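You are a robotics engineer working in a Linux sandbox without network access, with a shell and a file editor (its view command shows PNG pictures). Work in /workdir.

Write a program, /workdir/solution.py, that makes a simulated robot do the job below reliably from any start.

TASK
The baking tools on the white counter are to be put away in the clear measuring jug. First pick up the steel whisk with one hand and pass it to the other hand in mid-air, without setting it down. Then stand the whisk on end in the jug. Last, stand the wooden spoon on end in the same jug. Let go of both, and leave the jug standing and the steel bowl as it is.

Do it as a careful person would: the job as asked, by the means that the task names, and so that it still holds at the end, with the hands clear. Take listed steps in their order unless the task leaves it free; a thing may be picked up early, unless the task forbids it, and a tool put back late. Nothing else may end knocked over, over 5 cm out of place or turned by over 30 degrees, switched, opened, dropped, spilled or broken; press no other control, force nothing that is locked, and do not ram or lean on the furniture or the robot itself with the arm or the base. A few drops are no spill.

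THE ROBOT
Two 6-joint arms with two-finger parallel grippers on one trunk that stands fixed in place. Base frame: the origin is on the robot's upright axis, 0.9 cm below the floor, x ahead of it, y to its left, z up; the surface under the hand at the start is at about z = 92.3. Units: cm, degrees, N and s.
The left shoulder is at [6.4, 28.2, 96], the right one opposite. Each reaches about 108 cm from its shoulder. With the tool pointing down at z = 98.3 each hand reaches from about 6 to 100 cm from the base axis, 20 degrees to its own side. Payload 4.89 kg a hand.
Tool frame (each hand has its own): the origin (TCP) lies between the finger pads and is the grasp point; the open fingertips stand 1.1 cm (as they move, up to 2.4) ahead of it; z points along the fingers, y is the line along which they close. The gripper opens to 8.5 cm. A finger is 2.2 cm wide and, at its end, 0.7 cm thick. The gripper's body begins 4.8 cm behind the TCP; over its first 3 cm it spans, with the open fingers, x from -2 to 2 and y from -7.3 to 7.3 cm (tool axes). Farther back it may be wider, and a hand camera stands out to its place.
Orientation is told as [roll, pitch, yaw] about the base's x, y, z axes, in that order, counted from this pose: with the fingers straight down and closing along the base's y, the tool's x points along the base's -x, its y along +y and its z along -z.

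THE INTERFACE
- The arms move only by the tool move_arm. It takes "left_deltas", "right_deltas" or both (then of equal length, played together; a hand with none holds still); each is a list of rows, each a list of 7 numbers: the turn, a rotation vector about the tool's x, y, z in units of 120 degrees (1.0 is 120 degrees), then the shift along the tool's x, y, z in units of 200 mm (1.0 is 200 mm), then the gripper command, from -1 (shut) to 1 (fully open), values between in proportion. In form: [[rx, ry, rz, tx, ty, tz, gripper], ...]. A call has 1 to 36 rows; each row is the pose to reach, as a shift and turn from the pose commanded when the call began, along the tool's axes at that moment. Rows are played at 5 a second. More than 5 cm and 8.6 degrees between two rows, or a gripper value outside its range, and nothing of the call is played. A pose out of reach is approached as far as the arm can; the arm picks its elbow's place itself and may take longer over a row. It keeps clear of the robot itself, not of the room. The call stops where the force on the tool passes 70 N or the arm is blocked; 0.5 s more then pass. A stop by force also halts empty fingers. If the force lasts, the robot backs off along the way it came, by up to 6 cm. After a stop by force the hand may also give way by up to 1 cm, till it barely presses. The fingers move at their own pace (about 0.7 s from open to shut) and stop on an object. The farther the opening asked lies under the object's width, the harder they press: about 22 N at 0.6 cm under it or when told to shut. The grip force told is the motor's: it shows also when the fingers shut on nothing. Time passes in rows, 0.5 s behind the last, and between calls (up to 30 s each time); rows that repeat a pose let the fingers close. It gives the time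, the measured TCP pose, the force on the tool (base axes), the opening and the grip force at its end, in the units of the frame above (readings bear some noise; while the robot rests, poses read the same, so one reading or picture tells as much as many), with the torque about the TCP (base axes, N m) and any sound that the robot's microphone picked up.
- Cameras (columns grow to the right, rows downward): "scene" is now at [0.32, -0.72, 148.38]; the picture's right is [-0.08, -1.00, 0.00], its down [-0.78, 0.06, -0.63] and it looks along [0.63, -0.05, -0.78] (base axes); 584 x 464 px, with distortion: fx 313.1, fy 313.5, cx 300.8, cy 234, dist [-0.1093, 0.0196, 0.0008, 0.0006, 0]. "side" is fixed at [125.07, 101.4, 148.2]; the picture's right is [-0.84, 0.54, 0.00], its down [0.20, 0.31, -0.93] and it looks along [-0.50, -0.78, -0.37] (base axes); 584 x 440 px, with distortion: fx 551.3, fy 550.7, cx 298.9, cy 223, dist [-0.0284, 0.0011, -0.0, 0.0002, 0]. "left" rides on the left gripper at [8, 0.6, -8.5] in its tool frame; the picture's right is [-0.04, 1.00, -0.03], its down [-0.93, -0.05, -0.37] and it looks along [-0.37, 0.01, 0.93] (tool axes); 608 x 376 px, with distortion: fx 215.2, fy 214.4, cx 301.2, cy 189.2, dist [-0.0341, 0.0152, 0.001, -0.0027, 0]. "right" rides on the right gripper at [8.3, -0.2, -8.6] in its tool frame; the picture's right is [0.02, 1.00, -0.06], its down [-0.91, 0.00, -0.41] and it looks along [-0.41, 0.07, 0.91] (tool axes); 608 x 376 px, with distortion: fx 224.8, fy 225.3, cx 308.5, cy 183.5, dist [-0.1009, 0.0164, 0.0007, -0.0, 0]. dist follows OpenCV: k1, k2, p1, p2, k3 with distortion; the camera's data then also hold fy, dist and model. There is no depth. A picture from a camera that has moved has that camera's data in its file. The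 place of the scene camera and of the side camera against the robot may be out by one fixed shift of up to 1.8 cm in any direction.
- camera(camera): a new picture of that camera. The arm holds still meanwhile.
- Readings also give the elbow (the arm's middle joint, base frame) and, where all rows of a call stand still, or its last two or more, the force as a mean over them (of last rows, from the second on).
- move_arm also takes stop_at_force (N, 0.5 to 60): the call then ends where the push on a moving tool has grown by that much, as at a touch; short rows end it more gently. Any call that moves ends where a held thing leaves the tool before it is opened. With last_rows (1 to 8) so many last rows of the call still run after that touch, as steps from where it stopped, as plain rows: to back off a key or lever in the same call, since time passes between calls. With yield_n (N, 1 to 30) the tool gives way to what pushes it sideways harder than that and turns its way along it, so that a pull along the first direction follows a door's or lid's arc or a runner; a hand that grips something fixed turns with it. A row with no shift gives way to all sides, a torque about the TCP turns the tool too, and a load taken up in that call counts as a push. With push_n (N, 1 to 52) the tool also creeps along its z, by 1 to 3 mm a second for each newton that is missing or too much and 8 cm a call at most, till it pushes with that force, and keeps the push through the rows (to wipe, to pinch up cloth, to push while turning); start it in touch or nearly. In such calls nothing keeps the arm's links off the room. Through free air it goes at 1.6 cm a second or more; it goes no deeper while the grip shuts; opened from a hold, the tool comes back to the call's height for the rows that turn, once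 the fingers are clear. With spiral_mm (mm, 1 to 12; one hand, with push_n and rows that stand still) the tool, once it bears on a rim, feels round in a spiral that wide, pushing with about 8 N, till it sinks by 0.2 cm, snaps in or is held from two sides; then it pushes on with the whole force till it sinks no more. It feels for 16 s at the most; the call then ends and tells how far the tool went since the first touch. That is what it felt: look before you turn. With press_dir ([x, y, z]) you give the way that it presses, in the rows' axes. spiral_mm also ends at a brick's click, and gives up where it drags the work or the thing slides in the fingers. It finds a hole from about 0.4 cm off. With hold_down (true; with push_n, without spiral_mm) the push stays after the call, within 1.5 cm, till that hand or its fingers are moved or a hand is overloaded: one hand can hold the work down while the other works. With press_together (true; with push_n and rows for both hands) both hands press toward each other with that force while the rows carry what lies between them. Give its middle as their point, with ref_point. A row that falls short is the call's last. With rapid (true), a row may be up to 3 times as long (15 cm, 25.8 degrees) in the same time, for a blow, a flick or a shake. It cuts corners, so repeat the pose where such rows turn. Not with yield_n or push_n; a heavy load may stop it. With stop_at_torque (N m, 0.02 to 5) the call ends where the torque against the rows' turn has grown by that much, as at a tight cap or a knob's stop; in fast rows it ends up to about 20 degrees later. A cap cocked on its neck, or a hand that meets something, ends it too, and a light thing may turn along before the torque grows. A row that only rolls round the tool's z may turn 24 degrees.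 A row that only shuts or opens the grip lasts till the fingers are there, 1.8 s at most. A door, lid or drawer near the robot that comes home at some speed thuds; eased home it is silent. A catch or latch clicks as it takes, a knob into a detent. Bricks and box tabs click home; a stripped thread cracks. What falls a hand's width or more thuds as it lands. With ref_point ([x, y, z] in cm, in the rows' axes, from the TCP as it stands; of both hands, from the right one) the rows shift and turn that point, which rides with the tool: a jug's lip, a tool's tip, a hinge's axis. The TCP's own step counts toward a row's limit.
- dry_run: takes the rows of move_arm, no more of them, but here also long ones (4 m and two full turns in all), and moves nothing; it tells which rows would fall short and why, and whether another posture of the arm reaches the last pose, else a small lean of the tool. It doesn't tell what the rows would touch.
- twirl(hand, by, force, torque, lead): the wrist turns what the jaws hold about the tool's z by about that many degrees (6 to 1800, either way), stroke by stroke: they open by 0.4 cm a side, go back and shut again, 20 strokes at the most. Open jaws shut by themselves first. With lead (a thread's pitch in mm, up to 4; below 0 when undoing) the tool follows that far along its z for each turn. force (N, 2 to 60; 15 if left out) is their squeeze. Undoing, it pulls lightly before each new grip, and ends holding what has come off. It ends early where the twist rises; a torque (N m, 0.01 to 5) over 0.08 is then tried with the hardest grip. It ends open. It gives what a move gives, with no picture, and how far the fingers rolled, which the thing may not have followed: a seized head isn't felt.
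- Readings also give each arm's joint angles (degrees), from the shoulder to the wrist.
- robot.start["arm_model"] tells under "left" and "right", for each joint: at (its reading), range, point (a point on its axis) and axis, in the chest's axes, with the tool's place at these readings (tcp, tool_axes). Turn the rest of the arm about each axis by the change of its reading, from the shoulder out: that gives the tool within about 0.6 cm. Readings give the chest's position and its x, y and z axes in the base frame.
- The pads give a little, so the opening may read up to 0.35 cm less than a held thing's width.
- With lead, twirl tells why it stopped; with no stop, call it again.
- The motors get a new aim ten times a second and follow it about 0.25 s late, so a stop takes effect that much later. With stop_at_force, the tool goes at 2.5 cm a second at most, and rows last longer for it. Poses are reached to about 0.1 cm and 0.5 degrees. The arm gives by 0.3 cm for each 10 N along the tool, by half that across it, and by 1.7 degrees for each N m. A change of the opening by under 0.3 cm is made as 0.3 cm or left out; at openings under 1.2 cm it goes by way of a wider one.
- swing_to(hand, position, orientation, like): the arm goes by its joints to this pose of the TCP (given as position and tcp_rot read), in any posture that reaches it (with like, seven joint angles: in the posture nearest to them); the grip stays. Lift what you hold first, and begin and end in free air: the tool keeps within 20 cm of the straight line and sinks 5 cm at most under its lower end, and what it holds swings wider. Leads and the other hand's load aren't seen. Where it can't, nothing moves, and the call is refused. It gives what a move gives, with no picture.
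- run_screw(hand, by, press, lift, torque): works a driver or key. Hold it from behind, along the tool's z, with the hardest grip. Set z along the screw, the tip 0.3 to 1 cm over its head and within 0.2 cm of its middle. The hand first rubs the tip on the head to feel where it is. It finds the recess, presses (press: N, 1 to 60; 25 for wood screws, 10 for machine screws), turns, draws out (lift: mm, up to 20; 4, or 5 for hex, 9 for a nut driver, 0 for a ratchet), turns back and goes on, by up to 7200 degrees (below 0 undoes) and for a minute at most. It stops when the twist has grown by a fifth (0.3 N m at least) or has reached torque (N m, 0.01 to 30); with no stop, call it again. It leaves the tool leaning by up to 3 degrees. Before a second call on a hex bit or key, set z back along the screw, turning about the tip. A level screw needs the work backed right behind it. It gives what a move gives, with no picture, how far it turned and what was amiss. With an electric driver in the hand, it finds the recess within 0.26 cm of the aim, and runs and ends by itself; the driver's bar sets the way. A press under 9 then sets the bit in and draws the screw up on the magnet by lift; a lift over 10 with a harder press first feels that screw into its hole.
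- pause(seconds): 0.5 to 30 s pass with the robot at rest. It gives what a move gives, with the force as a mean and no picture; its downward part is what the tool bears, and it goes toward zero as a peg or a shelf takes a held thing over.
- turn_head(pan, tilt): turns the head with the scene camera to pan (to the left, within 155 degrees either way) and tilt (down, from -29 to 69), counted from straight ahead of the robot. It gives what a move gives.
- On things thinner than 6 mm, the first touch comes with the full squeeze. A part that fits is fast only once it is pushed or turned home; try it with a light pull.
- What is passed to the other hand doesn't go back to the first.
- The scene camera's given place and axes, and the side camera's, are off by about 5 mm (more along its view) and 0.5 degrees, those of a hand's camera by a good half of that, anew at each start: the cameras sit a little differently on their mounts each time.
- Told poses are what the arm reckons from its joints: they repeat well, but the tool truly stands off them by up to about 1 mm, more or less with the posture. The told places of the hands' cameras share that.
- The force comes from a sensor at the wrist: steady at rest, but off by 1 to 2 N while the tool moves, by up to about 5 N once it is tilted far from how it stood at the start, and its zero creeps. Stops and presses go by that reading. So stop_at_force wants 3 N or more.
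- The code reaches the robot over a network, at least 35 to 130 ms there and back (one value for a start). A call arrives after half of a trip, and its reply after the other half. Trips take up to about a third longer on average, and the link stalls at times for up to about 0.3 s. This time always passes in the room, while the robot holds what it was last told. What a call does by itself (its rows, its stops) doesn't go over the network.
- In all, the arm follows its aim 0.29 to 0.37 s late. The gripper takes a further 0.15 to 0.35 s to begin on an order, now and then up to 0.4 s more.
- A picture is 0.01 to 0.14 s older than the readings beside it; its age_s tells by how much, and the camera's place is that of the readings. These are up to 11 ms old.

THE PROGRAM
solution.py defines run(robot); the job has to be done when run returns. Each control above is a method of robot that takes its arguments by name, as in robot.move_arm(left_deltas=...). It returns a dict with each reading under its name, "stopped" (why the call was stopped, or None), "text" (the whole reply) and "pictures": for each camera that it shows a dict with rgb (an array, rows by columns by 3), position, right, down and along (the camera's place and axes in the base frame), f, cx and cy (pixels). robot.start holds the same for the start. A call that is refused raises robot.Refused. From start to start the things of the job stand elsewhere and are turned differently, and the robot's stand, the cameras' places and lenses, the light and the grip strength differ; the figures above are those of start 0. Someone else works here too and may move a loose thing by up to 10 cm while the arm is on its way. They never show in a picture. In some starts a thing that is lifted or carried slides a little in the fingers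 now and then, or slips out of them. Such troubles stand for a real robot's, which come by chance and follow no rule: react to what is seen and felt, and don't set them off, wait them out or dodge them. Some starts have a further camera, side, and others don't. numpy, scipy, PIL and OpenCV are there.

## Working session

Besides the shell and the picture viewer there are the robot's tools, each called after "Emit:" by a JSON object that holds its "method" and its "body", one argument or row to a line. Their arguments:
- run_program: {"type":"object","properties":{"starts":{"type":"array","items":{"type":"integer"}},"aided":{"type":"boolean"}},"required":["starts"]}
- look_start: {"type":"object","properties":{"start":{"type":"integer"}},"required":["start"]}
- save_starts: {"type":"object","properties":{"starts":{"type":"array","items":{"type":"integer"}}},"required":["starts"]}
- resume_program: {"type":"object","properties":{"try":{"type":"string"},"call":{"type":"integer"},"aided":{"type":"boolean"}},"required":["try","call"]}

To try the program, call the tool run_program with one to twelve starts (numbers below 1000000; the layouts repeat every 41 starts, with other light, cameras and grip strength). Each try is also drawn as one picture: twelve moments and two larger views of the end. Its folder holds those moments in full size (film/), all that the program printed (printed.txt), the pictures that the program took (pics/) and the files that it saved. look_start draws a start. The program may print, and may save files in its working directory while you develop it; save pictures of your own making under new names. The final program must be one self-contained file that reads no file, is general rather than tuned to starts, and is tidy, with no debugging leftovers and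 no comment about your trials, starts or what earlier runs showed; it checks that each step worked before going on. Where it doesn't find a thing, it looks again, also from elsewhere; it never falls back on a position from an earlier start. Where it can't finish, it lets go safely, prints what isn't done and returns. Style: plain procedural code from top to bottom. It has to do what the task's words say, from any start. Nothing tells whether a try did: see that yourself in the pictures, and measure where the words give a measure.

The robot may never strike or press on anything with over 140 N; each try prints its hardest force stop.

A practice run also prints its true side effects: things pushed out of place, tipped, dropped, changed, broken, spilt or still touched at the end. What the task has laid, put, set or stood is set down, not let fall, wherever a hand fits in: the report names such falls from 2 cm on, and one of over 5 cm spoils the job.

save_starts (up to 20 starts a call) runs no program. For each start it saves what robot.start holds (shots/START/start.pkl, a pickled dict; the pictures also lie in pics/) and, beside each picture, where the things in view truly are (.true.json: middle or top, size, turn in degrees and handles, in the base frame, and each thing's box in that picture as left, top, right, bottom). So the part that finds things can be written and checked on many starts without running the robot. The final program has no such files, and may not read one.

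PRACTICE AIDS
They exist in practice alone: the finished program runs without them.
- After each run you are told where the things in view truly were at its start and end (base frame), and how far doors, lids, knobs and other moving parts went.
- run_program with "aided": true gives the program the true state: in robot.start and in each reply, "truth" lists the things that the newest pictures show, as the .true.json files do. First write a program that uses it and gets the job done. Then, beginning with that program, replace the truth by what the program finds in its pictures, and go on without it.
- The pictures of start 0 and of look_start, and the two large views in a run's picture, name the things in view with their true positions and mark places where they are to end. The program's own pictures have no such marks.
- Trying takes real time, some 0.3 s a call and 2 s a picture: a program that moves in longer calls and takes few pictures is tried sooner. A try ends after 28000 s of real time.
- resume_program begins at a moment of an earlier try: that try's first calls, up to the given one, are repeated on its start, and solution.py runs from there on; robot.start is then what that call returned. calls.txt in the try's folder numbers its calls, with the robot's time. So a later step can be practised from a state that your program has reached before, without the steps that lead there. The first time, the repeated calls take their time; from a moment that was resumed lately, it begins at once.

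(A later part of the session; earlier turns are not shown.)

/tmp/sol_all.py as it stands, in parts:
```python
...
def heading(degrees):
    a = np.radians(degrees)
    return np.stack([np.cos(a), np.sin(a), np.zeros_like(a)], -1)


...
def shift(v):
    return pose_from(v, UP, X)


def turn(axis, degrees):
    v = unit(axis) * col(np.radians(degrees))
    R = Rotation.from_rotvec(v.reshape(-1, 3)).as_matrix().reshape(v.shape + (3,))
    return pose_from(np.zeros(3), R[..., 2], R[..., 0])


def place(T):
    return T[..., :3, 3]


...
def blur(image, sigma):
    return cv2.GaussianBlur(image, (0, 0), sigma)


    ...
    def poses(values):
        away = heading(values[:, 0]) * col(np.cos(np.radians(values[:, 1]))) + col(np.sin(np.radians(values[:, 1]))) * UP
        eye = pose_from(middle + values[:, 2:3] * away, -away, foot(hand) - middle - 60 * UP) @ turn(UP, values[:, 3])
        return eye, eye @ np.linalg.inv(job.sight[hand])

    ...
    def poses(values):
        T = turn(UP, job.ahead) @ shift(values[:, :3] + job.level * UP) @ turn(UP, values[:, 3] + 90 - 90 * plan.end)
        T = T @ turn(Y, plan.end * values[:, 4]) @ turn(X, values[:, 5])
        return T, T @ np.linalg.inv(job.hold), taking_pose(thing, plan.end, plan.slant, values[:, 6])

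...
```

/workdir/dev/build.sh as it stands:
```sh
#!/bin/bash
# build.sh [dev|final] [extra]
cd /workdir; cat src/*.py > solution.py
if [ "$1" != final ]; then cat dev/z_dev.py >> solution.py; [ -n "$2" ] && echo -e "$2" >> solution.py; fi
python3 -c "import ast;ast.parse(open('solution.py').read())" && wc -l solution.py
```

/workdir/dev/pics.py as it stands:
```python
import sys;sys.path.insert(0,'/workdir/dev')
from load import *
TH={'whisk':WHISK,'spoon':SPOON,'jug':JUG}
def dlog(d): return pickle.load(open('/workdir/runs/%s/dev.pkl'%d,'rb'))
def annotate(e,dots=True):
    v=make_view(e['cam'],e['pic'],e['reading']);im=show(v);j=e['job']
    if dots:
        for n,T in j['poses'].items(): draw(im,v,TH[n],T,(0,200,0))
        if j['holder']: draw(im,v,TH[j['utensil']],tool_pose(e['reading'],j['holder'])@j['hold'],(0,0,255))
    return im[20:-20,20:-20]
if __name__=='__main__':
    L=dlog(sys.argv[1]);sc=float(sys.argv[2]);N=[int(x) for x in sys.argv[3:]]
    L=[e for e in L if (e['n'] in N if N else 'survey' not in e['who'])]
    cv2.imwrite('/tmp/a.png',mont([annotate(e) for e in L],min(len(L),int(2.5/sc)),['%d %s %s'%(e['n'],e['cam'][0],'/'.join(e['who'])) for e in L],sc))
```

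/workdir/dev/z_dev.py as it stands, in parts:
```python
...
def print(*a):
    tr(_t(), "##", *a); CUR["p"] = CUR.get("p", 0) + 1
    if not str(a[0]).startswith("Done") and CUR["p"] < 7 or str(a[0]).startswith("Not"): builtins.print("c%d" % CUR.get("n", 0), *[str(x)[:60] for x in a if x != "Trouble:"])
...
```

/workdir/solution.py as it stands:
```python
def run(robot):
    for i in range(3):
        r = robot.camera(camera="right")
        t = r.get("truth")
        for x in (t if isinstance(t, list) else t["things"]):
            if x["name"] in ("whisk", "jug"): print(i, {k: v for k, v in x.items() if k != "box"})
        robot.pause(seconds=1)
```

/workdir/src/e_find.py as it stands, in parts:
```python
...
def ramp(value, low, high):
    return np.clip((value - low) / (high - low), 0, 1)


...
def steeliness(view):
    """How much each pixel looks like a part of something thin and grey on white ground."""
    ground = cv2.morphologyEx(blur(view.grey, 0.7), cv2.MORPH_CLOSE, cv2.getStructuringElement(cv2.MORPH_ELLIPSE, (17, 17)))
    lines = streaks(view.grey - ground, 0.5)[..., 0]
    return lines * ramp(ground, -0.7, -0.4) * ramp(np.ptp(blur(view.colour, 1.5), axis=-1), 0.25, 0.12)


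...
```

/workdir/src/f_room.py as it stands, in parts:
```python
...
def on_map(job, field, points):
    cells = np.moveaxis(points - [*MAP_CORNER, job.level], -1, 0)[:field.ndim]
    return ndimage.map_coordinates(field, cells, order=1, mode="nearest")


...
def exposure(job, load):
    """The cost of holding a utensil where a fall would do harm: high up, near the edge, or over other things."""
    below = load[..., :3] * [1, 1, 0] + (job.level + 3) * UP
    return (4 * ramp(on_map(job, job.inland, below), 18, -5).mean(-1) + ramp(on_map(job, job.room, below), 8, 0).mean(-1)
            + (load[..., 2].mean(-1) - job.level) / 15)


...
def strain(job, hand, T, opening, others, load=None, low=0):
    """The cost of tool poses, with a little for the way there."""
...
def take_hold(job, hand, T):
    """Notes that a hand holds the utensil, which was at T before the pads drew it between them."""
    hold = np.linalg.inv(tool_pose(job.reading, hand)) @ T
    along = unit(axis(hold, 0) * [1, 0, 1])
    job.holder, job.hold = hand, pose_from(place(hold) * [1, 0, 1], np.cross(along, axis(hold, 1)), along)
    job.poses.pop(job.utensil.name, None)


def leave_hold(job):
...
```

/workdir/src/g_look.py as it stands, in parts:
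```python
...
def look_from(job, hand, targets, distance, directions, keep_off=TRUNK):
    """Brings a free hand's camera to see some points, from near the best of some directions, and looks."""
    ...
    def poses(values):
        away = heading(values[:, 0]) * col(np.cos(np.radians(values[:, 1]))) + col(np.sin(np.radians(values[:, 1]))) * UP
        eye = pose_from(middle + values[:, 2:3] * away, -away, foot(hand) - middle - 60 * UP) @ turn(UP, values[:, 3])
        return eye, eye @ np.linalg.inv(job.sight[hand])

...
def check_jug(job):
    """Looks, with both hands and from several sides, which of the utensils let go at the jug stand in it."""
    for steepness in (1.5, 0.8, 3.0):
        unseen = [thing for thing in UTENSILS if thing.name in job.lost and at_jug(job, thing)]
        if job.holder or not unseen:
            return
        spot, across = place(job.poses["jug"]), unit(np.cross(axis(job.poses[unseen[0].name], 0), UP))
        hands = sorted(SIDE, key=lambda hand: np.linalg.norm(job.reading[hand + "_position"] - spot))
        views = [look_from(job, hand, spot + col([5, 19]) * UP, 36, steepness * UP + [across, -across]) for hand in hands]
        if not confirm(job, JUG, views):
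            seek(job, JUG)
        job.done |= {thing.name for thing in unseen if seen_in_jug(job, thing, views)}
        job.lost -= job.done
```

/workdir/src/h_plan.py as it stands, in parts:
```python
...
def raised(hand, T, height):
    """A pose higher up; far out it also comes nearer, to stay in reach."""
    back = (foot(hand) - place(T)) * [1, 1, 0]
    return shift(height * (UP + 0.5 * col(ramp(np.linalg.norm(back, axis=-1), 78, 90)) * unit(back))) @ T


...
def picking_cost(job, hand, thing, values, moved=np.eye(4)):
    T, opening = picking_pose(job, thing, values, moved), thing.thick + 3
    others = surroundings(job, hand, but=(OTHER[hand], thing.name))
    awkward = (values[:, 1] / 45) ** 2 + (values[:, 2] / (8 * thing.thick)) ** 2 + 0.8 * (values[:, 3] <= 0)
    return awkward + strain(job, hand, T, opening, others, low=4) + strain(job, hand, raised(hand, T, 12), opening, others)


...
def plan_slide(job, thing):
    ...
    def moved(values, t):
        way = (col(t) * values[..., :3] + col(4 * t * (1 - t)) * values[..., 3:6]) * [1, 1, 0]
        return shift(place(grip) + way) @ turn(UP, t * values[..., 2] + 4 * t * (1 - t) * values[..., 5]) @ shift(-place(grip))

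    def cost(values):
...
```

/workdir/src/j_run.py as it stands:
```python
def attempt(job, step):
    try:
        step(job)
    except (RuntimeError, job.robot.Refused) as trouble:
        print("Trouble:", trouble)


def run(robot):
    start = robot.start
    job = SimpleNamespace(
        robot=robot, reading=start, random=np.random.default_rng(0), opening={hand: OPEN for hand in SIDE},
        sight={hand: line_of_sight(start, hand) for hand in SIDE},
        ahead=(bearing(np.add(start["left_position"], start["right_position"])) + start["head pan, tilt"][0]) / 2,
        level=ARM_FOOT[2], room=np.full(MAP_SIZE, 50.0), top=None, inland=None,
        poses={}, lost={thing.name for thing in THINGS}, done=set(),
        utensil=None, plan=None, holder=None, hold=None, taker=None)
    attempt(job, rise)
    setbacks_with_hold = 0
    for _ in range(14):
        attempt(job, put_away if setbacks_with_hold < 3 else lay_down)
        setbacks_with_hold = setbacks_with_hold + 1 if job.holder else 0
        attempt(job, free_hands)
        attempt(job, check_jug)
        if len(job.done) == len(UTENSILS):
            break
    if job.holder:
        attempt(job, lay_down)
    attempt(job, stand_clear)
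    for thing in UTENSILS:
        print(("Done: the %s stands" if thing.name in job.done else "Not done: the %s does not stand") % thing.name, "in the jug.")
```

Emit:
{"method": "resume_program", "body": {
  "try": "013_start142",
  "call": 142,
  "aided": true
}}

```text
start 142: the program ran to its end; ended at 272 s after 6 calls; force stops 0; side effects: jug tipped; jug was pushed out of place; picture: runs/014_start142/film.png
truly, at the start (base frame, cm): whisk middle [47.0, -15.5, 93.7], turned -170.0 degrees; jug top [92.6, 12.2, 91.5], turned -176.0 degrees; wooden spoon middle [87.9, -21.0, 91.9], turned -179.0 degrees; measuring jug middle [91.1, 12.1, 98.3], turned -176.0 degrees
truly, at the end (base frame, cm): whisk middle [110.7, 15.0, 94.3], turned 179.0 degrees; jug top [96.4, 14.2, 96.1], turned 117.0 degrees; wooden spoon middle [88.3, -20.9, 91.9], turned -170.0 degrees; measuring jug middle [102.7, 16.2, 98.2], turned 117.0 degrees; baby bottle middle [116.1, 26.0, 100.3], turned 100.0 degrees; gold measuring spoon middle [108.6, 32.1, 92.4], turned 89.0 degrees; baby bottle middle [121.3, 21.1, 98.9], turned 150.0 degrees; baby bottle middle [123.5, 28.6, 99.2], turned -60.0 degrees; gold measuring spoon middle [116.1, 36.6, 92.6], turned 62.0 degrees; painted mug middle [127.6, 10.1, 97.6], turned 155.0 degrees; gold measuring spoon middle [114.7, 40.2, 92.2], turned 50.0 degrees; baby bottle middle [131.2, 26.0, 99.5], turned -110.0 degrees; drying tray middle [129.2, 21.3, 91.7], turned -46.0 degrees; baby bottle middle [133.6, 18.8, 98.4], turned -10.0 degrees; baby bottle middle [128.5, 34.5, 99.7], turned -160.0 degrees; gold measuring spoon middle [121.9, 39.1, 92.1], turned 58.0 degrees
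truly, parts that move: top peninsula drawer slides from 0 (shut) to 380 (open) mm: 0 at the start, 0 to 0 on the way, 0 at the end; middle peninsula drawer slides from 0 (shut) to 380 (open) mm: 27.5 at the start, 27.5 to 27.5 on the way, 27.5 at the end
0 {'name': 'whisk', 'centre': [102.1, 12.5, 102.9], 'size': [28.9, 5.6, 5.3], 'yaw': -179.0, 'tilt': 37, 'foot_top_z': [92.3, 113.4], 'handles': [[109.4, 13.2, 106.1]]}
0 {'name': 'jug', 'top': [93.3, 12.3, 93.6], 'size': [7.2, 7.2], 'yaw': -176.0}
1 {'name': 'whisk', 'centre': [110.7, 15.0, 94.3], 'size': [28.9, 5.6, 5.3], 'yaw': 179.0, 'tilt': 1, 'foot_top_z': [91.6, 97.1], 'handles': [[118.7, 15.1, 93.1]]}
1 {'name': 'jug', 'top': [96.4, 14.2, 96.1], 'size': [7.2, 7.2], 'yaw': 117.0}
2 {'name': 'whisk', 'centre': [110.7, 15.0, 94.3], 'size': [28.9, 5.6, 5.3], 'yaw': 179.0, 'tilt': 1, 'foot_top_z': [91.6, 97.1], 'handles': [[118.7, 15.1, 93.1]]}
2 {'name': 'jug', 'top': [96.4, 14.2, 96.1], 'size': [7.2, 7.2], 'yaw': 117.0}
```

```bash
cd /workdir && bash dev/build.sh dev && ls runs | wc -l && grep -H "left the tool" runs/*/trace.txt | sed -E 's/runs\///; s/\/trace.txt:/ /; s/cpu[0-9]+//; s/ F \[[^]]*\]//; s/: the held thing left the tool//' | cut -c1-150
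```

```text
1491 solution.py
87
010_start18 [68 c45 ] r put_away/glide 7 [62.9 -10.4 101.] w 8.52 0.0 row 6  
010_start18 [190 c99 ] r aim_at_jug/travel 14 [84.4 -23. 101.5] w 8.52 0.0 row 4  
010_start18 [224 c115 ] r put_away/glide 7 [83.3 -28.6 101.6] w 8.52 0.0 row 7  
011_start2 [164 c87 ] r put_away/glide 7 [99.1 -20.4 101.7] w 8.51 0.0 row 6  
011_start2 [289 c159 ] r pass_over/travel 17 [92.9 -24.9 102.7] w 8.51 0.0 row 6  
011_start2 [359 c188 ] l aim_at_jug/travel 23 [89.9 3.8 133.5] w 0.0 3.72 row 19  ['heard: thud, thud']
011_start33 [100 c59 ] l aim_at_jug/travel 17 [77.1 -5.1 120.4] w 0.0 4.52 row 4  ['heard: thud']
011_start33 [238 c119 ] l aim_at_jug/travel 21 [91.3 4.2 129.4] w 0.0 3.8 row 16  ['heard: thud']
011_start33 [311 c149 ] l aim_at_jug/travel 24 [95.6 11.2 132.6] w 0.0 3.72 row 22  ['heard: thud, thud']
011_start37 [195 c98 ] l aim_at_jug/travel 17 [73.6 8.8 113.4] w 0.0 3.72 row 5  
012_start12 [189 c98 ] l aim_at_jug/travel 21 [82.9 5.2 126.3] w 0.0 3.81 row 12  
012_start23 [228 c118 ] l put_away/glide 7 [55. 59.7 101.1] w 0.0 8.52 row 7  
012_start23 [259 c136 ] l put_away/glide 7 [55.9 59.8 99.3] w 0.0 8.52 row 5  
013_start142 [70 c48 ] r pass_over/travel 13 [66.2 -13.7 104.2] w 8.51 0.0 row 13  
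013_start142 [129 c77 ] l aim_at_jug/travel 18 [79.8 2. 125.2] w 0.0 4.55 row 9  ['heard: thud']
013_start142 [167 c96 ] l put_away/glide 7 [77.1 1.3 101.3] w 0.0 8.51 row 6  
013_start142 [206 c115 ] l put_away/glide 7 [77. 1.7 101.6] w 0.0 8.51 row 7  
013_start142 [267 c142 ] l stand_in_jug/glide 24 [96.8 14.2 112.9] w 0.0 8.51 row 6  
013_start149 [67 c47 ] l put_away/glide 7 [58. -6. 101.7] w 0.0 8.51 row 6  
013_start149 [198 c106 ] r pass_over/travel 17 [75.5 -16. 103.] w 8.51 0.0 row 5  
013_start149 [232 c124 ] r put_away/glide 7 [77.8 -15.4 101.7] w 8.51 0.0 row 7  
013_start151 [90 c57 ] r put_away/glide 7 [70.9 3. 102.4] w 8.53 0.0 row 7  
013_start151 [248 c127 ] l aim_at_jug/travel 24 [68. -6.5 124.5] w 0.0 3.76 row 13  ['heard: thud']
013_start152 [74 c48 ] r pass_over/travel 18 [63.3 -21.7 108.4] w 8.53 0.0 row 8  
013_start152 [156 c85 ] l stand_in_jug/glide 8 [87.4 25.6 114.6] w 0.0 8.53 row 7  
```

```bash
cd /workdir && sed -n 120,280p src/e_find.py
```

```text
        seen = seen * (1 - 0.9 * lines[..., 3])
    elif thing is SPOON:
        value = sample(image, at - 0.4 * step) - sample(image, at + 0.45 * step)
    else:
        deep, inside, outside = (sample(image, at + k * step) for k in (-1.8, -0.4, 0.4))
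        value = np.tanh((outside[..., 0] - inside[..., 0] + 0.4 * np.minimum(deep - inside, 0.05)[..., 0]) / 0.13)
        value = value * deep[..., 1] * outside[..., 1]
    return value, seen


def match(views, thing, T):
    total, shown = 0, 0
    for view in views:
        value, seen = evidence(view, thing, T)
        total, shown = total + np.mean(value * seen, -1), shown + np.mean(seen, -1)
    return total / np.maximum(shown, 0.6 * len(views))


def best_views(views, thing, T, count):
    """The views that show most of the thing, and show it largest."""
    shown = [sample(v.valid, project(v, outline(thing, T, v.eye)[1])).mean() for v in views]
    order = np.argsort([-s ** 2 * v.focus / np.linalg.norm(v.eye - place(T)) for s, v in zip(shown, views)])
    return [views[i] for i in order[:count] if shown[i] > 0.45]


def climb(random, score, start, spread, rounds=9, tries=120):
    """Seeks the values near start that score highest, by ever narrower random tries."""
    best, spread, top = np.array(start, float), np.array(spread, float), 0.0
    for _ in range(rounds):
        values = best + spread * random.normal(size=(tries, len(best))) * col(np.arange(tries) > 0)
        scores = score(values)
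        best, top, spread = values[scores.argmax()], scores.max(), spread * 0.7
    return best, top


def resting(thing, values, level):
    """Poses of a thing on the counter, from x, y and (for a utensil) its heading."""
    spot = values[..., :1] * X + values[..., 1:2] * Y + level * UP
    if thing is JUG:
        return pose_from(spot, X, UP)
    return pose_from(spot + thing.lying_height * UP, UP, heading(values[..., 2])) @ turn(Y, -thing.lying_slope)


def fit(views, thing, pose_of, start, spread):
    """The values near start whose pose fits the views best, and its score. Each hand's camera sits a little off
    in its own way, so the two may disagree by a small shift."""
    T = pose_of(np.array(start, float))
    groups = {hand: best_views([v for v in views if v.name == hand], thing, T, 3) for hand in SIDE}
    groups = {hand: own for hand, own in groups.items() if own}
    if not groups:
        return np.array(start, float), 0.0

    def score(values):
        poses, apart, change = pose_of(values[:, 3:]), values[:, :3], (values[:, 3:] - start) / spread
        found = [match(own, thing, shift(SIDE[hand] * apart) @ poses) for hand, own in groups.items()]
        return np.mean(found, 0) - 0.12 * dot(apart, apart) - 0.006 * np.abs(change).sum(-1)

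    values, top = climb(np.random.default_rng(0), score, [0, 0, 0, *start], [0.25, 0.25, 0.25, *spread])
    return values[3:], float(top)


def fit_resting(views, thing, start, level):
    values, score = fit(views, thing, lambda values: resting(thing, values, level), start, [0.8, 0.8, 2.5][:len(start)])
    return resting(thing, values, level), score


def plan_view(level, pixel):
    x, y = np.meshgrid(*(np.arange(0, size, pixel) for size in MAP_SIZE[:2]), indexing="ij")
    return np.stack([x + MAP_CORNER[0], y + MAP_CORNER[1], np.full(x.shape, level)], -1)


def seen_from_above(views, images, points):
    total, shown = 0, 0
    for view, image in zip(views, images):
        pixels = project(view, points)
        seen = sample(view.valid, pixels)
        total, shown = total + sample(image, pixels) * seen, shown + seen
    return total / np.maximum(shown, 1)


def peaks(scores, apart, count):
    rows, cols = np.nonzero((scores == ndimage.maximum_filter(scores, apart)) & (scores > 0))
    return [(rows[i], cols[i]) for i in np.argsort(-scores[rows, cols])[:count]]


def utensil_guesses(views, thing, level, allowed):
    """Likely places and headings of a lying utensil: its shape slid over a plan of the counter."""
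    points = plan_view(level + thing.lying_height, 0.5)
    if thing is SPOON:
        images = [woodness(v.colour) for v in views]
    else:
        images = [steeliness(v) for v in views]
    plan = seen_from_above(views, images, points)
    headings, scores = np.arange(0, 360, 5.0), []
    for angle in headings:
        centre, edge, outward = outline(thing, turn(UP, angle), 1000 * UP)
        shape = np.zeros((75, 75), np.float32)
        for spots, weight in ((centre, 0.5), (edge - 0.3 * outward, 0.5), (edge + 1.6 * outward, -1)):
            np.add.at(shape, tuple(np.round(spots[:, :2] * 2 + 37).astype(int).T), weight)
        scores.append(cv2.filter2D(plan, -1, blur(shape, 0.7)))
    scores = np.array(scores)
    best = scores.max(0) * np.kron(allowed, np.ones((2, 2)))
    return [(*points[i, j, :2], headings[scores[:, i, j].argmax()] + flip) for i, j in peaks(best, 9, 5) for flip in (0, 180)]


def jug_guesses(views, level, allowed):
    points = plan_view(level, 1.0)
    total, shown = np.zeros(allowed.shape), np.zeros(allowed.shape)
    for view in views:
        value, seen = evidence(view, JUG, resting(JUG, points[allowed], level))
        scores = np.zeros(allowed.shape)
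        scores[allowed] = np.mean(value * seen, -1)
        total += ndimage.maximum_filter(scores, 2)
        shown[allowed] += np.mean(seen, -1)
    return [points[i, j, :2] - 0.5 for i, j in peaks(total / np.maximum(shown, 0.6 * len(views)), 5, 5)]


def fits_along(views, thing, T, level):
    """Fits from a resting pose and, as a utensil looks much the same when slid along itself, from such poses."""
    if thing is JUG:
        return [fit_resting(views, thing, place(T)[:2], level)]
    return [fit_resting(views, thing, (*(place(T) + s * axis(T, 0))[:2], bearing(axis(T, 0))), level)
            for s in (0, -3.5, 3.5, -7, 7)]


def doubt(views, thing, T):
    """The counter's edge and the spoon have lines like the whisk's, but dark ground beside or wood between them."""
    if thing is not WHISK:
        return 0.0
    doubts = []
    for view in best_views(views, thing, T, 5):
        centre, edge, outward = outline(thing, T, view.eye)
        between, beside = (sample(view.colour, project(view, points)) for points in (centre, edge + 1.6 * outward))
        doubts.append(np.mean(1 - whiteness(beside) + woodness(between)))
    return 0.35 * np.median(doubts + [1])


def find(views, thing, level, allowed):
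    """The pose in which the thing rests on the allowed squares of the counter, and how well that is borne out."""
    guesses = jug_guesses(views, level, allowed) if thing is JUG else utensil_guesses(views, thing, level, allowed)
    fits = [fit_resting(views, thing, guess, level) for guess in guesses]
    if not fits:
        return None, 0.0
    likeliest = np.argmax([score - doubt(views, thing, T) - 0.005 * rank for rank, (T, score) in enumerate(fits)])
    T, score = max(fits_along(views, thing, fits[likeliest][0], level), key=lambda found: found[1])
    for view in views:
        view.marks.clear()
    return T, score - doubt(views, thing, T)


def counter_top(views, level):
    """The squares of the map that belong to the white counter, as far as the arms could matter."""
    points = plan_view(level, 1.0)
    near = np.minimum(*(np.linalg.norm(points - foot(hand), axis=-1) for hand in SIDE)) < 130
    white = seen_from_above(views, [ramp(v.grey, -0.4, -0.2) for v in views], points) > 0.78
    white = ndimage.binary_opening(white & near, iterations=3)
    labels, _ = ndimage.label(ndimage.binary_dilation(white, iterations=3))
    largest = np.bincount(labels[labels > 0], minlength=2).argmax()
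    top = np.zeros(white.shape, np.uint8)
    return cv2.fillConvexPoly(top, cv2.convexHull(np.argwhere(((labels == largest) & white).T).astype(np.int32)), 1) > 0
```

```bash
cd /workdir && for x in "011_start2 c188" "011_start33 c149" "013_start152 c85"; do set -- $x; echo == $x; grep -A16 "$2 .*left the tool" runs/$1/trace.txt | grep -v "search\|look_from" | cut -c1-170; done; grep -c . runs/013_start152/printed.txt; ls runs/013_start152
```

```text
== 011_start2 c188
[359 c188 cpu38] l aim_at_jug/travel 23 [89.9 3.8 133.5] F [1.6 0.8 1.3] w 0.0 3.72 row 19 : the held thing left the tool ['heard: thud, thud']
[359 c188 cpu38] ## Trouble: the spoon slipped out of the fingers
[361 c189 cpu38] l free_hands/set_grip 5 [90. 3.8 133.5] F [1.6 1.1 1.5] w 2.99 3.72 
[365 c190 cpu38] l park/travel 17 [47.4 38.9 131.1] F [0.4 0.6 1.2] w 2.99 3.72 
[365 c190 cpu38] SEEK spoon
 find spoon 2 0.56 spoon at [98.8 8.2 92.5] dir [1. 0.2 0.] errH [-0.4 -0.2 0.2] errC [-0.4 -0.2 0.2]
[371 c194 cpu39] seek spoon at [98.8 8.2 92.5] dir [1. 0.2 0.] errH [-0.4 -0.2 0.2] errC [-0.4 -0.2 0.2]
[371 c194 cpu41] plan spoon right end 1 slant None [-12.5 26.6 4.9 0.8] cost 6.4
[378 c195 cpu41] l park/travel 14 [47.5 38.9 131.1] F [0.7 0.4 0.8] w 8.47 3.72 
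[382 c196 cpu41] r grip_lying/travel 16 [71. -24.1 121.5] F [-0.6 -1.2 0.6] w 8.47 8.51 
[386 c197 cpu41] r grip_lying/travel 16 [80.2 2.4 106.7] F [-0.8 -1.6 -0.2] w 8.47 8.51 
 fit spoon [99.4 8.5 10.8] 0.74
 fit spoon [99.2 8.7 10.9] 0.70
== 011_start33 c149
[311 c149 cpu27] l aim_at_jug/travel 24 [95.6 11.2 132.6] F [0.6 0.7 0.6] w 0.0 3.72 row 22 : the held thing left the tool ['heard: thud, thud']
[311 c149 cpu27] ## Trouble: the spoon slipped out of the fingers
[313 c150 cpu27] l free_hands/set_grip 5 [95.5 11.2 132.6] F [0.5 0.9 0.5] w 3.0 3.72 
[317 c151 cpu27] l park/travel 18 [47.5 39.9 131.2] F [0.6 0.2 -0.3] w 3.0 3.72 
[317 c151 cpu27] SEEK spoon
 find spoon 2 0.73 spoon at [99.7 21.8 92.2] dir [0.2 1. 0.] errH [-0. -0.1 0.4] errC [0. 0. 0.5]
[323 c155 cpu28] seek spoon at [99.7 21.8 92.2] dir [0.2 1. 0.] errH [-0. -0.1 0.4] errC [0. 0. 0.5]
[323 c155 cpu29] plan spoon right end -1 slant 62 [-13. 45. -11.3 0.8] cost 10.5
[329 c156 cpu29] l park/travel 14 [47.5 39.9 131.] F [0.3 0. -0.1] w 8.51 3.72 
[334 c157 cpu29] r grip_lying/travel 20 [90.9 4.1 106.4] F [0.4 0. -1.] w 8.51 8.51 
 fit spoon [99.6 21.9 77.5] 0.85
 fit spoon [99.3 20.9 77.7] 0.69
 fit spoon [99.8 22.5 77.6] 0.78
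== 013_start152 c85
[156 c85 cpu19] l stand_in_jug/glide 8 [87.4 25.6 114.6] F [0.8 -0.6 0.3] w 0.0 8.53 row 7 : the held thing left the tool 
[156 c85 cpu19] ## Trouble: the whisk slipped out of the fingers
[159 c86 cpu19] l free_hands/set_grip 5 [87.4 25.6 114.7] F [0.8 -0.4 0.5] w 3.0 8.53 
[161 c87 cpu19] l back_off/glide 7 [82.1 29.8 120.5] F [0.9 -0.6 0.1] w 3.0 8.53 
[166 c91 cpu19] confirm True 0.73 jug at [87.7 17. 91.5] err [0.1 0.3 0.]
 fit whisk [121. 2.7 -0.6 42.6 4.4] 0.39
[166 c91 cpu20] in_jug True whisk at [85.9 20.1 104.6] dir [0.3 -0.4 -0.8] errH [-0.6 0.6 -0.3] errC [-0.5 0. 0.7]
[166 c91 cpu23] plan spoon right end 1 slant None [-11.2 20.2 -0.2 0.2] cost 3.9
[173 c92 cpu23] l park/travel 12 [47.3 37.5 131.2] F [0.8 -0.5 0.1] w 8.53 8.53 
[177 c93 cpu23] r grip_lying/travel 18 [79.2 -7. 106.2] F [0.8 -0.6 1.9] w 8.53 8.53 
[177 c94 cpu23] confirm True 0.94 0.78 0.76 0.46 0.69 spoon at [89.3 -15.4 92.2] dir [0.6 -0.8 0.] errH [0.1 0.1 0.] errC [0.1 0.1 -0.1]
[179 c95 cpu23] r grip_lying/glide 6 [80.9 -4.1 100.] F [0.1 -0.5 2.1] w 8.53 4.25 
[179 c96 cpu23] confirm True 0.92 0.69 0.00 0.60 0.00 spoon at [89.2 -15.4 92.2] dir [0.6 -0.8 0.] errH [0. 0. 0.] errC [0.1 0.1 -0.1]
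2
calls.txt
dev.pkl
film
film.png
job.pkl
pics
printed.txt
solution.py
trace.txt
```

```bash
cd /workdir && cat dev/ends.py; OMP_NUM_THREADS=1 python3 dev/ends.py 013 2>&1 | tail -12; grep -h "put_away/glide" runs/01[23]*/trace.txt | grep -v "left the tool" | awk '{print}' | sed -E 's/.*F \[([^]]*)\] w (.*)/\1 | \2/' | awk '{w=($5<$6?$5:$6); if (w>1.7) print $3}' | sort -n | tr '\n' ' '
```

```text
import sys;sys.path.insert(0,'/workdir/dev')
from pics import *
O=[]
for d in sorted(glob.glob('/workdir/runs/%s*/dev.pkl'%sys.argv[1])):
    L=pickle.load(open(d,'rb'));t={}
    for e in L: t.update(e['truth'])
    if not t: continue
    j=np.array(t['jug']['top']);s=t['wooden spoon'];c,h=np.array(s['centre']),np.array(s['handles'][0]);a=unit(c-h)
    if abs(a[2])<0.3: continue
    f=c-15*a*np.sign(a[2]);wh=np.array(t['whisk']['handles'][0])-j
    O.append('%s s%s%.0f° foot z%.1f off%.1f w z%.1f'%(d[15:-8].replace('_start','/'),'B' if a[2]<0 else 'H',np.degrees(np.arccos(abs(a[2]))),f[2]-j[2],np.linalg.norm((c-j)[:2]),wh[2]))
for i in range(0,len(O),3): print(' | '.join(O[i:i+3]))
13/140 sB32° foot z0.3 off4.3 w z19.4 | 13/143 sH31° foot z-0.1 off4.1 w z19.0 | 13/145 sH32° foot z0.1 off4.4 w z19.4
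13/147 sB23° foot z0.1 off5.0 w z19.3 | 13/148 sH30° foot z0.2 off4.6 w z19.1 | 13/149 sH29° foot z0.1 off4.5 w z19.3
13/150 sH29° foot z0.2 off4.8 w z19.2 | 13/151 sH32° foot z0.2 off4.9 w z19.4 | 13/152 sB27° foot z0.3 off4.9 w z19.3
-2.8 -2.5 -2.5 -2.3 -2. -1.7 -1.5 -1.4 -1.3 -1.3 -1.2 -1.2 -1. -1. -0.9 -0.8 -0.7 -0.6 -0.6 -0.6 -0.5 -0.3 0.1 
```

```bash
cd /workdir && cat dev/ed.py && PYTHONPATH=dev python3 - <<'E'
import re
def sub(f, a, b):
    s = open(f).read(); assert s.count(a) == 1, (f, a, s.count(a)); open(f, "w").write(s.replace(a, b))
sub("src/j_run.py", """utensil=None, plan=None, holder=None, hold=None, taker=None)
    attempt(job, rise)
    setbacks_with_hold = 0
    for _ in range(14):
        attempt(job, put_away if setbacks_with_hold < 3 else lay_down)
        setbacks_with_hold = setbacks_with_hold + 1 if job.holder else 0
        attempt(job, free_hands)
        attempt(job, check_jug)
        if len(job.done) == len(UTENSILS):
            break
""", """utensil=None, plan=None, holder=None, hold=None, taker=None, rounds_since_grip=0)
    attempt(job, rise)
    for _ in range(24):
        attempt(job, lay_down if job.holder and job.rounds_since_grip >= 3 else put_away)
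        attempt(job, free_hands)
        attempt(job, check_jug)
        job.rounds_since_grip += 1
        if len(job.done) == len(UTENSILS) or job.rounds_since_grip >= 7:
            break
""")
sub("src/f_room.py", """    job.poses.pop(job.utensil.name, None)
""", """    job.poses.pop(job.utensil.name, None)
    job.rounds_since_grip = 0
""")
E
bash dev/build.sh final; awk 'length>120{print FILENAME": "FNR": "length}' src/*.py; python3 -m pyflakes solution.py 2>&1 | head
```

```text
def sub(f,a,b):
    f='/workdir/'+(f if '/' in f else 'src/'+f);s=open(f).read();assert a in s,(f,a);open(f,'w').write(s.replace(a,b))
def cut(f,a,b,new):
    f='/workdir/'+(f if '/' in f else 'src/'+f);s=open(f).read();i=s.index(a);j=s.index(b,i+1) if b else len(s);open(f,'w').write(s[:i]+new+s[j:])
1411 solution.py
src/e_find.py: 83: 124
src/e_find.py: 222: 126
src/f_room.py: 56: 121
src/g_look.py: 25: 121
src/g_look.py: 190: 122
src/h_plan.py: 39: 123
src/h_plan.py: 149: 127
src/j_run.py: 31: 131
python3.13: No module named pyflakes
```

```bash
cd /workdir && PYTHONPATH=dev python3 - <<'E'
from ed import *
sub("e_find.py", """    ground = cv2.morphologyEx(blur(view.grey, 0.7), cv2.MORPH_CLOSE, cv2.getStructuringElement(cv2.MORPH_ELLIPSE, (17, 17)))
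""", """    disc = cv2.getStructuringElement(cv2.MORPH_ELLIPSE, (17, 17))
    ground = cv2.morphologyEx(blur(view.grey, 0.7), cv2.MORPH_CLOSE, disc)
""")
sub("e_find.py", """headings[scores[:, i, j].argmax()] + flip) for i, j in""", """headings[scores[:, i, j].argmax()] + flip)
            for i, j in""")
sub("f_room.py", """    return (4 * ramp(on_map(job, job.inland, below), 18, -5).mean(-1) + ramp(on_map(job, job.room, below), 8, 0).mean(-1)
            + (load[..., 2].mean(-1) - job.level) / 15)
""", """    near_edge, over_things = ramp(on_map(job, job.inland, below), 18, -5), ramp(on_map(job, job.room, below), 8, 0)
    return np.mean(4 * near_edge + over_things + (load[..., 2] - job.level) / 15, -1)
""")
sub("g_look.py", """        away = heading(values[:, 0]) * col(np.cos(np.radians(values[:, 1]))) + col(np.sin(np.radians(values[:, 1]))) * UP
""", """        slope = np.radians(values[:, 1:2])
        away = np.cos(slope) * heading(values[:, 0]) + np.sin(slope) * UP
""")
sub("g_look.py", """        views = [look_from(job, hand, spot + col([5, 19]) * UP, 36, steepness * UP + [across, -across]) for hand in hands]
""", """        targets, directions = spot + col([5, 19]) * UP, steepness * UP + [across, -across]
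        views = [look_from(job, hand, targets, 36, directions) for hand in hands]
""")
sub("h_plan.py", """    return awkward + strain(job, hand, T, opening, others, low=4) + strain(job, hand, raised(hand, T, 12), opening, others)
""", """    return (awkward + strain(job, hand, T, opening, others, low=4)
            + strain(job, hand, raised(hand, T, 12), opening, others))
""")
sub("h_plan.py", """        way = (col(t) * values[..., :3] + col(4 * t * (1 - t)) * values[..., 3:6]) * [1, 1, 0]
        return shift(place(grip) + way) @ turn(UP, t * values[..., 2] + 4 * t * (1 - t) * values[..., 5]) @ shift(-place(grip))
""", """        way = col(t) * values[..., :3] + col(4 * t * (1 - t)) * values[..., 3:6]
        return shift(place(grip) + way * [1, 1, 0]) @ turn(UP, way[..., 2]) @ shift(-place(grip))
""")
sub("j_run.py", """        print(("Done: the %s stands" if thing.name in job.done else "Not done: the %s does not stand") % thing.name, "in the jug.")
""", """        if thing.name in job.done:
            print("Done: the %s stands in the jug." % thing.name)
        else:
            print("Not done: the %s does not stand in the jug." % thing.name)
""")
E
bash dev/build.sh final; awk 'length>120{print FILENAME": "FNR": "length}' src/*.py
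python3 - <<'E'
import ast,re,collections
s=open('/workdir/solution.py').read(); t=ast.parse(s)
names=collections.Counter(n.id for n in ast.walk(t) if isinstance(n,ast.Name) and isinstance(n.ctx,ast.Load))
for n in t.body:
    if isinstance(n,ast.FunctionDef) and not names[n.name]: print('unused fn',n.name)
    if isinstance(n,ast.Assign):
        for m in ast.walk(n.targets[0]):
            if isinstance(m,ast.Name) and not names[m.id]: print('unused const',m.id)
for f in ast.walk(t):
    if isinstance(f,ast.FunctionDef):
        ld={n.id for n in ast.walk(f) if isinstance(n,ast.Name) and isinstance(n.ctx,ast.Load)}
        st={n.id for n in ast.walk(f) if isinstance(n,ast.Name) and isinstance(n.ctx,ast.Store)}|{a.arg for a in f.args.args}
        if st-ld-{'_'}: print(f.name,st-ld-{'_'})
E
```

```text
1419 solution.py
unused fn run
way_out {'job'}
```

Emit:
{"method": "run_program", "body": {
  "starts": [205,206,207,208,209,210,211,212,213,214]
}}

```text
start 205: the program ran to its end; ended at 222 s after 106 calls; force stops 0; side effects: none; picture: runs/015_start205/film.png
truly, at the start (base frame, cm): whisk middle [55.2, -13.7, 95.0], turned 83.0 degrees; jug top [90.2, 23.9, 92.7], turned -9.0 degrees; wooden spoon middle [75.8, 12.3, 93.1], turned 137.0 degrees; tomato ketchup bottle flip lid middle [68.3, -14.5, 112.4], turned to -0.0 degrees (shut 0.0, open 150.0); tomato ketchup bottle middle [68.3, -14.5, 102.1], turned -33.0 degrees; tumbler middle [74.6, -1.5, 96.9], turned 32.0 degrees; measuring jug middle [91.6, 23.7, 99.6], turned -9.0 degrees
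truly, at the end (base frame, cm): whisk middle [89.0, 26.9, 105.4], turned -81.0 degrees; jug top [90.2, 23.9, 92.7], turned -9.0 degrees; wooden spoon middle [93.9, 21.6, 105.9], turned -65.0 degrees; tomato ketchup bottle flip lid middle [68.3, -14.5, 112.4], turned to -0.0 degrees (shut 0.0, open 150.0); tomato ketchup bottle middle [68.3, -14.5, 102.1], turned -33.0 degrees
truly, parts that move: tomato ketchup bottle flip lid turns from 0 (shut) to 150 (open) degrees: -0 at the start, -0 to -0 on the way, -0 at the end; top peninsula drawer slides from 0 (shut) to 380 (open) mm: 0 at the start, 0 to 0 on the way, 0 at the end; middle peninsula drawer slides from 0 (shut) to 380 (open) mm: 0 at the start, 0 to 0 on the way, 0 at the end
Done: the whisk stands in the jug.
Done: the spoon stands in the jug.

start 206: the program ran to its end; ended at 244 s after 121 calls; force stops 0; side effects: none; picture: runs/015_start206/film.png
truly, at the start (base frame, cm): whisk middle [55.7, -11.1, 95.0], turned 43.0 degrees; jug top [103.5, 7.8, 92.7], turned 130.0 degrees; wooden spoon middle [77.7, -20.2, 93.1], turned 19.0 degrees
truly, at the end (base frame, cm): whisk middle [100.1, 8.5, 105.1], turned -17.0 degrees; jug top [103.5, 7.8, 92.7], turned 130.0 degrees; wooden spoon middle [101.3, 12.3, 107.0], turned -33.0 degrees
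truly, parts that move: top peninsula drawer slides from 0 (shut) to 380 (open) mm: 0 at the start, 0 to 0 on the way, 0 at the end
Done: the whisk stands in the jug.
Done: the spoon stands in the jug.

start 207: the program ran to its end; ended at 257 s after 125 calls; force stops 0; side effects: none; picture: runs/015_start207/film.png
truly, at the start (base frame, cm): whisk middle [81.4, -1.1, 94.2], turned 31.0 degrees; jug top [96.3, 18.6, 91.9], turned 49.0 degrees; wooden spoon middle [103.0, -6.5, 92.3], turned 91.0 degrees; candy-striped tree ornament middle [70.7, 12.9, 100.3], turned 169.0 degrees
truly, at the end (base frame, cm): whisk middle [93.3, 21.5, 104.3], turned -59.0 degrees; jug top [96.0, 18.8, 91.9], turned 47.0 degrees; wooden spoon middle [96.6, 14.3, 105.1], turned 62.0 degrees
truly, parts that move: top peninsula drawer slides from 0 (shut) to 380 (open) mm: 0 at the start, 0 to 0 on the way, 0 at the end
Trouble: the whisk is not where it was
Done: the whisk stands in the jug.
Done: the spoon stands in the jug.

start 208: the program ran to its end; ended at 235 s after 115 calls; force stops 0; side effects: none; picture: runs/015_start208/film.png
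truly, at the start (base frame, cm): whisk middle [64.4, 5.2, 95.1], turned -169.0 degrees; jug top [98.0, 28.1, 92.8], turned 141.0 degrees; wooden spoon middle [87.4, -1.3, 93.2], turned -109.0 degrees; dish soap middle [76.1, 27.1, 103.6], turned 139.0 degrees
truly, at the end (base frame, cm): whisk middle [96.7, 30.7, 105.4], turned -63.0 degrees; jug top [98.0, 28.0, 92.8], turned 139.0 degrees; wooden spoon middle [93.9, 25.7, 106.0], turned -114.0 degrees; dish soap middle [76.1, 27.1, 103.6], turned 139.0 degrees
truly, parts that move: top peninsula drawer slides from 0 (shut) to 380 (open) mm: 0 at the start, 0 to 0 on the way, 0 at the end
Done: the whisk stands in the jug.
Done: the spoon stands in the jug.

start 209: the program ran to its end; ended at 229 s after 114 calls; force stops 0; side effects: none; picture: runs/015_start209/film.png
truly, at the start (base frame, cm): whisk middle [64.3, -28.6, 93.3], turned 148.0 degrees; jug top [73.5, 13.3, 91.0], turned -57.0 degrees; wooden spoon middle [96.4, -2.1, 91.4], turned 47.0 degrees; small gingerbread ornament middle [67.1, -5.0, 97.5], turned 160.0 degrees; tumbler middle [73.7, -19.7, 95.2], turned 172.0 degrees; measuring jug middle [74.3, 12.1, 97.9], turned -57.0 degrees
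truly, at the end (base frame, cm): whisk middle [76.2, 14.7, 103.5], turned -153.0 degrees; jug top [73.4, 13.2, 91.0], turned -56.0 degrees; wooden spoon middle [74.3, 8.6, 104.3], turned -114.0 degrees
truly, parts that move: top peninsula drawer slides from 0 (shut) to 380 (open) mm: 0 at the start, 0 to 0 on the way, 0 at the end; tomato ketchup bottle flip lid turns from 0 (shut) to 150 (open) degrees: -0 at the start, -0 to -0 on the way, -0 at the end
Done: the whisk stands in the jug.
Done: the spoon stands in the jug.

start 210: the program ran to its end; ended at 210 s after 108 calls; force stops 0; side effects: none; picture: runs/015_start210/film.png
truly, at the start (base frame, cm): whisk middle [60.3, -3.8, 94.9], turned -3.0 degrees; jug top [82.0, 24.2, 92.7], turned -66.0 degrees; wooden spoon middle [86.4, -22.0, 93.0], turned 47.0 degrees
truly, at the end (base frame, cm): whisk middle [82.3, 27.6, 105.0], turned -100.0 degrees; jug top [82.0, 24.2, 92.7], turned -66.0 degrees; wooden spoon middle [84.9, 20.4, 106.5], turned 98.0 degrees
truly, parts that move: top peninsula drawer slides from 0 (shut) to 380 (open) mm: 0 at the start, 0 to 0 on the way, 0 at the end
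Done: the whisk stands in the jug.
Done: the spoon stands in the jug.

start 211: the program ran to its end; ended at 236 s after 117 calls; force stops 0; side effects: none; picture: runs/015_start211/film.png
truly, at the start (base frame, cm): whisk middle [56.9, -16.9, 95.0], turned 124.0 degrees; jug top [83.6, 23.0, 92.7], turned 112.0 degrees; wooden spoon middle [83.4, -0.4, 93.1], turned 40.0 degrees; tumbler middle [66.9, 7.0, 96.9], turned -136.0 degrees; lid middle [77.6, -35.5, 102.4], turned -113.0 degrees
truly, at the end (base frame, cm): whisk middle [81.9, 19.3, 105.0], turned 57.0 degrees; jug top [83.6, 22.4, 92.7], turned 107.0 degrees; wooden spoon middle [82.4, 27.0, 106.2], turned -113.0 degrees; lid middle [77.6, -35.5, 102.4], turned -113.0 degrees
truly, parts that move: top peninsula drawer slides from 0 (shut) to 380 (open) mm: 0 at the start, 0 to 0 on the way, 0 at the end
Trouble: the spoon is not where it was
Done: the whisk stands in the jug.
Done: the spoon stands in the jug.

start 212: the program ran to its end; ended at 242 s after 115 calls; force stops 0; side effects: none; picture: runs/015_start212/film.png
truly, at the start (base frame, cm): whisk middle [57.1, -2.5, 93.7], turned 81.0 degrees; jug top [77.9, 16.1, 91.4], turned 3.0 degrees; wooden spoon middle [59.8, -28.9, 91.8], turned -165.0 degrees; can of soup middle [73.4, -2.8, 96.5], turned -114.0 degrees; tumbler middle [62.3, -45.4, 95.6], turned -21.0 degrees
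truly, at the end (base frame, cm): whisk middle [77.2, 13.0, 104.1], turned 90.0 degrees; jug top [77.9, 16.2, 91.4], turned 3.0 degrees; wooden spoon middle [81.9, 18.3, 104.6], turned 65.0 degrees; tumbler middle [62.3, -45.4, 95.6], turned -21.0 degrees
truly, parts that move: top peninsula drawer slides from 0 (shut) to 380 (open) mm: 0 at the start, 0 to 0 on the way, 0 at the end
Done: the whisk stands in the jug.
Done: the spoon stands in the jug.

start 213: the program ran to its end; ended at 215 s after 106 calls; force stops 0; side effects: none; picture: runs/015_start213/film.png
truly, at the start (base frame, cm): whisk middle [57.6, -19.2, 94.5], turned -70.0 degrees; jug top [97.8, 26.6, 92.3], turned 128.0 degrees; wooden spoon middle [76.1, 0.7, 92.7], turned -176.0 degrees; tumbler middle [77.0, -11.1, 96.5], turned 136.0 degrees; snowflake ornament middle [66.7, 17.3, 100.0], turned 155.0 degrees
truly, at the end (base frame, cm): whisk middle [94.9, 28.6, 105.1], turned -71.0 degrees; jug top [97.3, 26.0, 92.3], turned 121.0 degrees; wooden spoon middle [100.2, 22.5, 104.8], turned -70.0 degrees; snowflake ornament middle [66.7, 17.3, 100.0], turned 155.0 degrees
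truly, parts that move: top peninsula drawer slides from 0 (shut) to 380 (open) mm: 0 at the start, 0 to 0 on the way, 0 at the end
Done: the whisk stands in the jug.
Done: the spoon stands in the jug.

start 214: the program ran to its end; ended at 250 s after 124 calls; force stops 0; side effects: none; picture: runs/015_start214/film.png
truly, at the start (base frame, cm): whisk middle [58.9, 5.2, 94.9], turned -141.0 degrees; jug top [90.5, 14.3, 92.6], turned 64.0 degrees; wooden spoon middle [62.4, -6.3, 93.0], turned -137.0 degrees; lid middle [60.7, -30.4, 102.1], turned -67.0 degrees; spice jar middle [60.7, -30.4, 97.4], turned -67.0 degrees
truly, at the end (base frame, cm): whisk middle [89.4, 17.0, 105.4], turned -84.0 degrees; jug top [90.5, 14.3, 92.6], turned 64.0 degrees; wooden spoon middle [92.7, 10.5, 105.7], turned -91.0 degrees; lid middle [60.7, -30.4, 102.1], turned -67.0 degrees; spice jar middle [60.7, -30.4, 97.4], turned -67.0 degrees
truly, parts that move: top peninsula drawer slides from 0 (shut) to 380 (open) mm: 0 at the start, 0 to 0 on the way, 0 at the end
Trouble: the whisk is not where it was
Done: the whisk stands in the jug.
Done: the spoon stands in the jug.
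```

```bash
cd /workdir && ls runs/015_start205 runs/015_start205/film && ls runs/015_start205/pics | tail -30 | tr '\n' ' '
```

```text
runs/015_start205:
calls.txt
film
film.png
pics
printed.txt
solution.py

runs/015_start205/film:
00_0s.png
01_11s.png
02_29s.png
03_54s.png
04_73s.png
05_89s.png
06_106s.png
07_123s.png
08_149s.png
09_167s.png
10_205s.png
11_222s.png
063_left.json 063_left.png 064_right.json 064_right.png 077_right.json 077_right.png 078_left.json 078_left.png 083_right.json 083_right.png 091_left.json 091_left.png 093_right.json 093_right.png 097_left.json 097_left.png 099_left.json 099_left.png 108_left.json 108_left.png 114_right.json 114_right.png 115_left.json 115_left.png 120_right.json 120_right.png 127_left.json 127_left.png 129_right.json 129_right.png 
```

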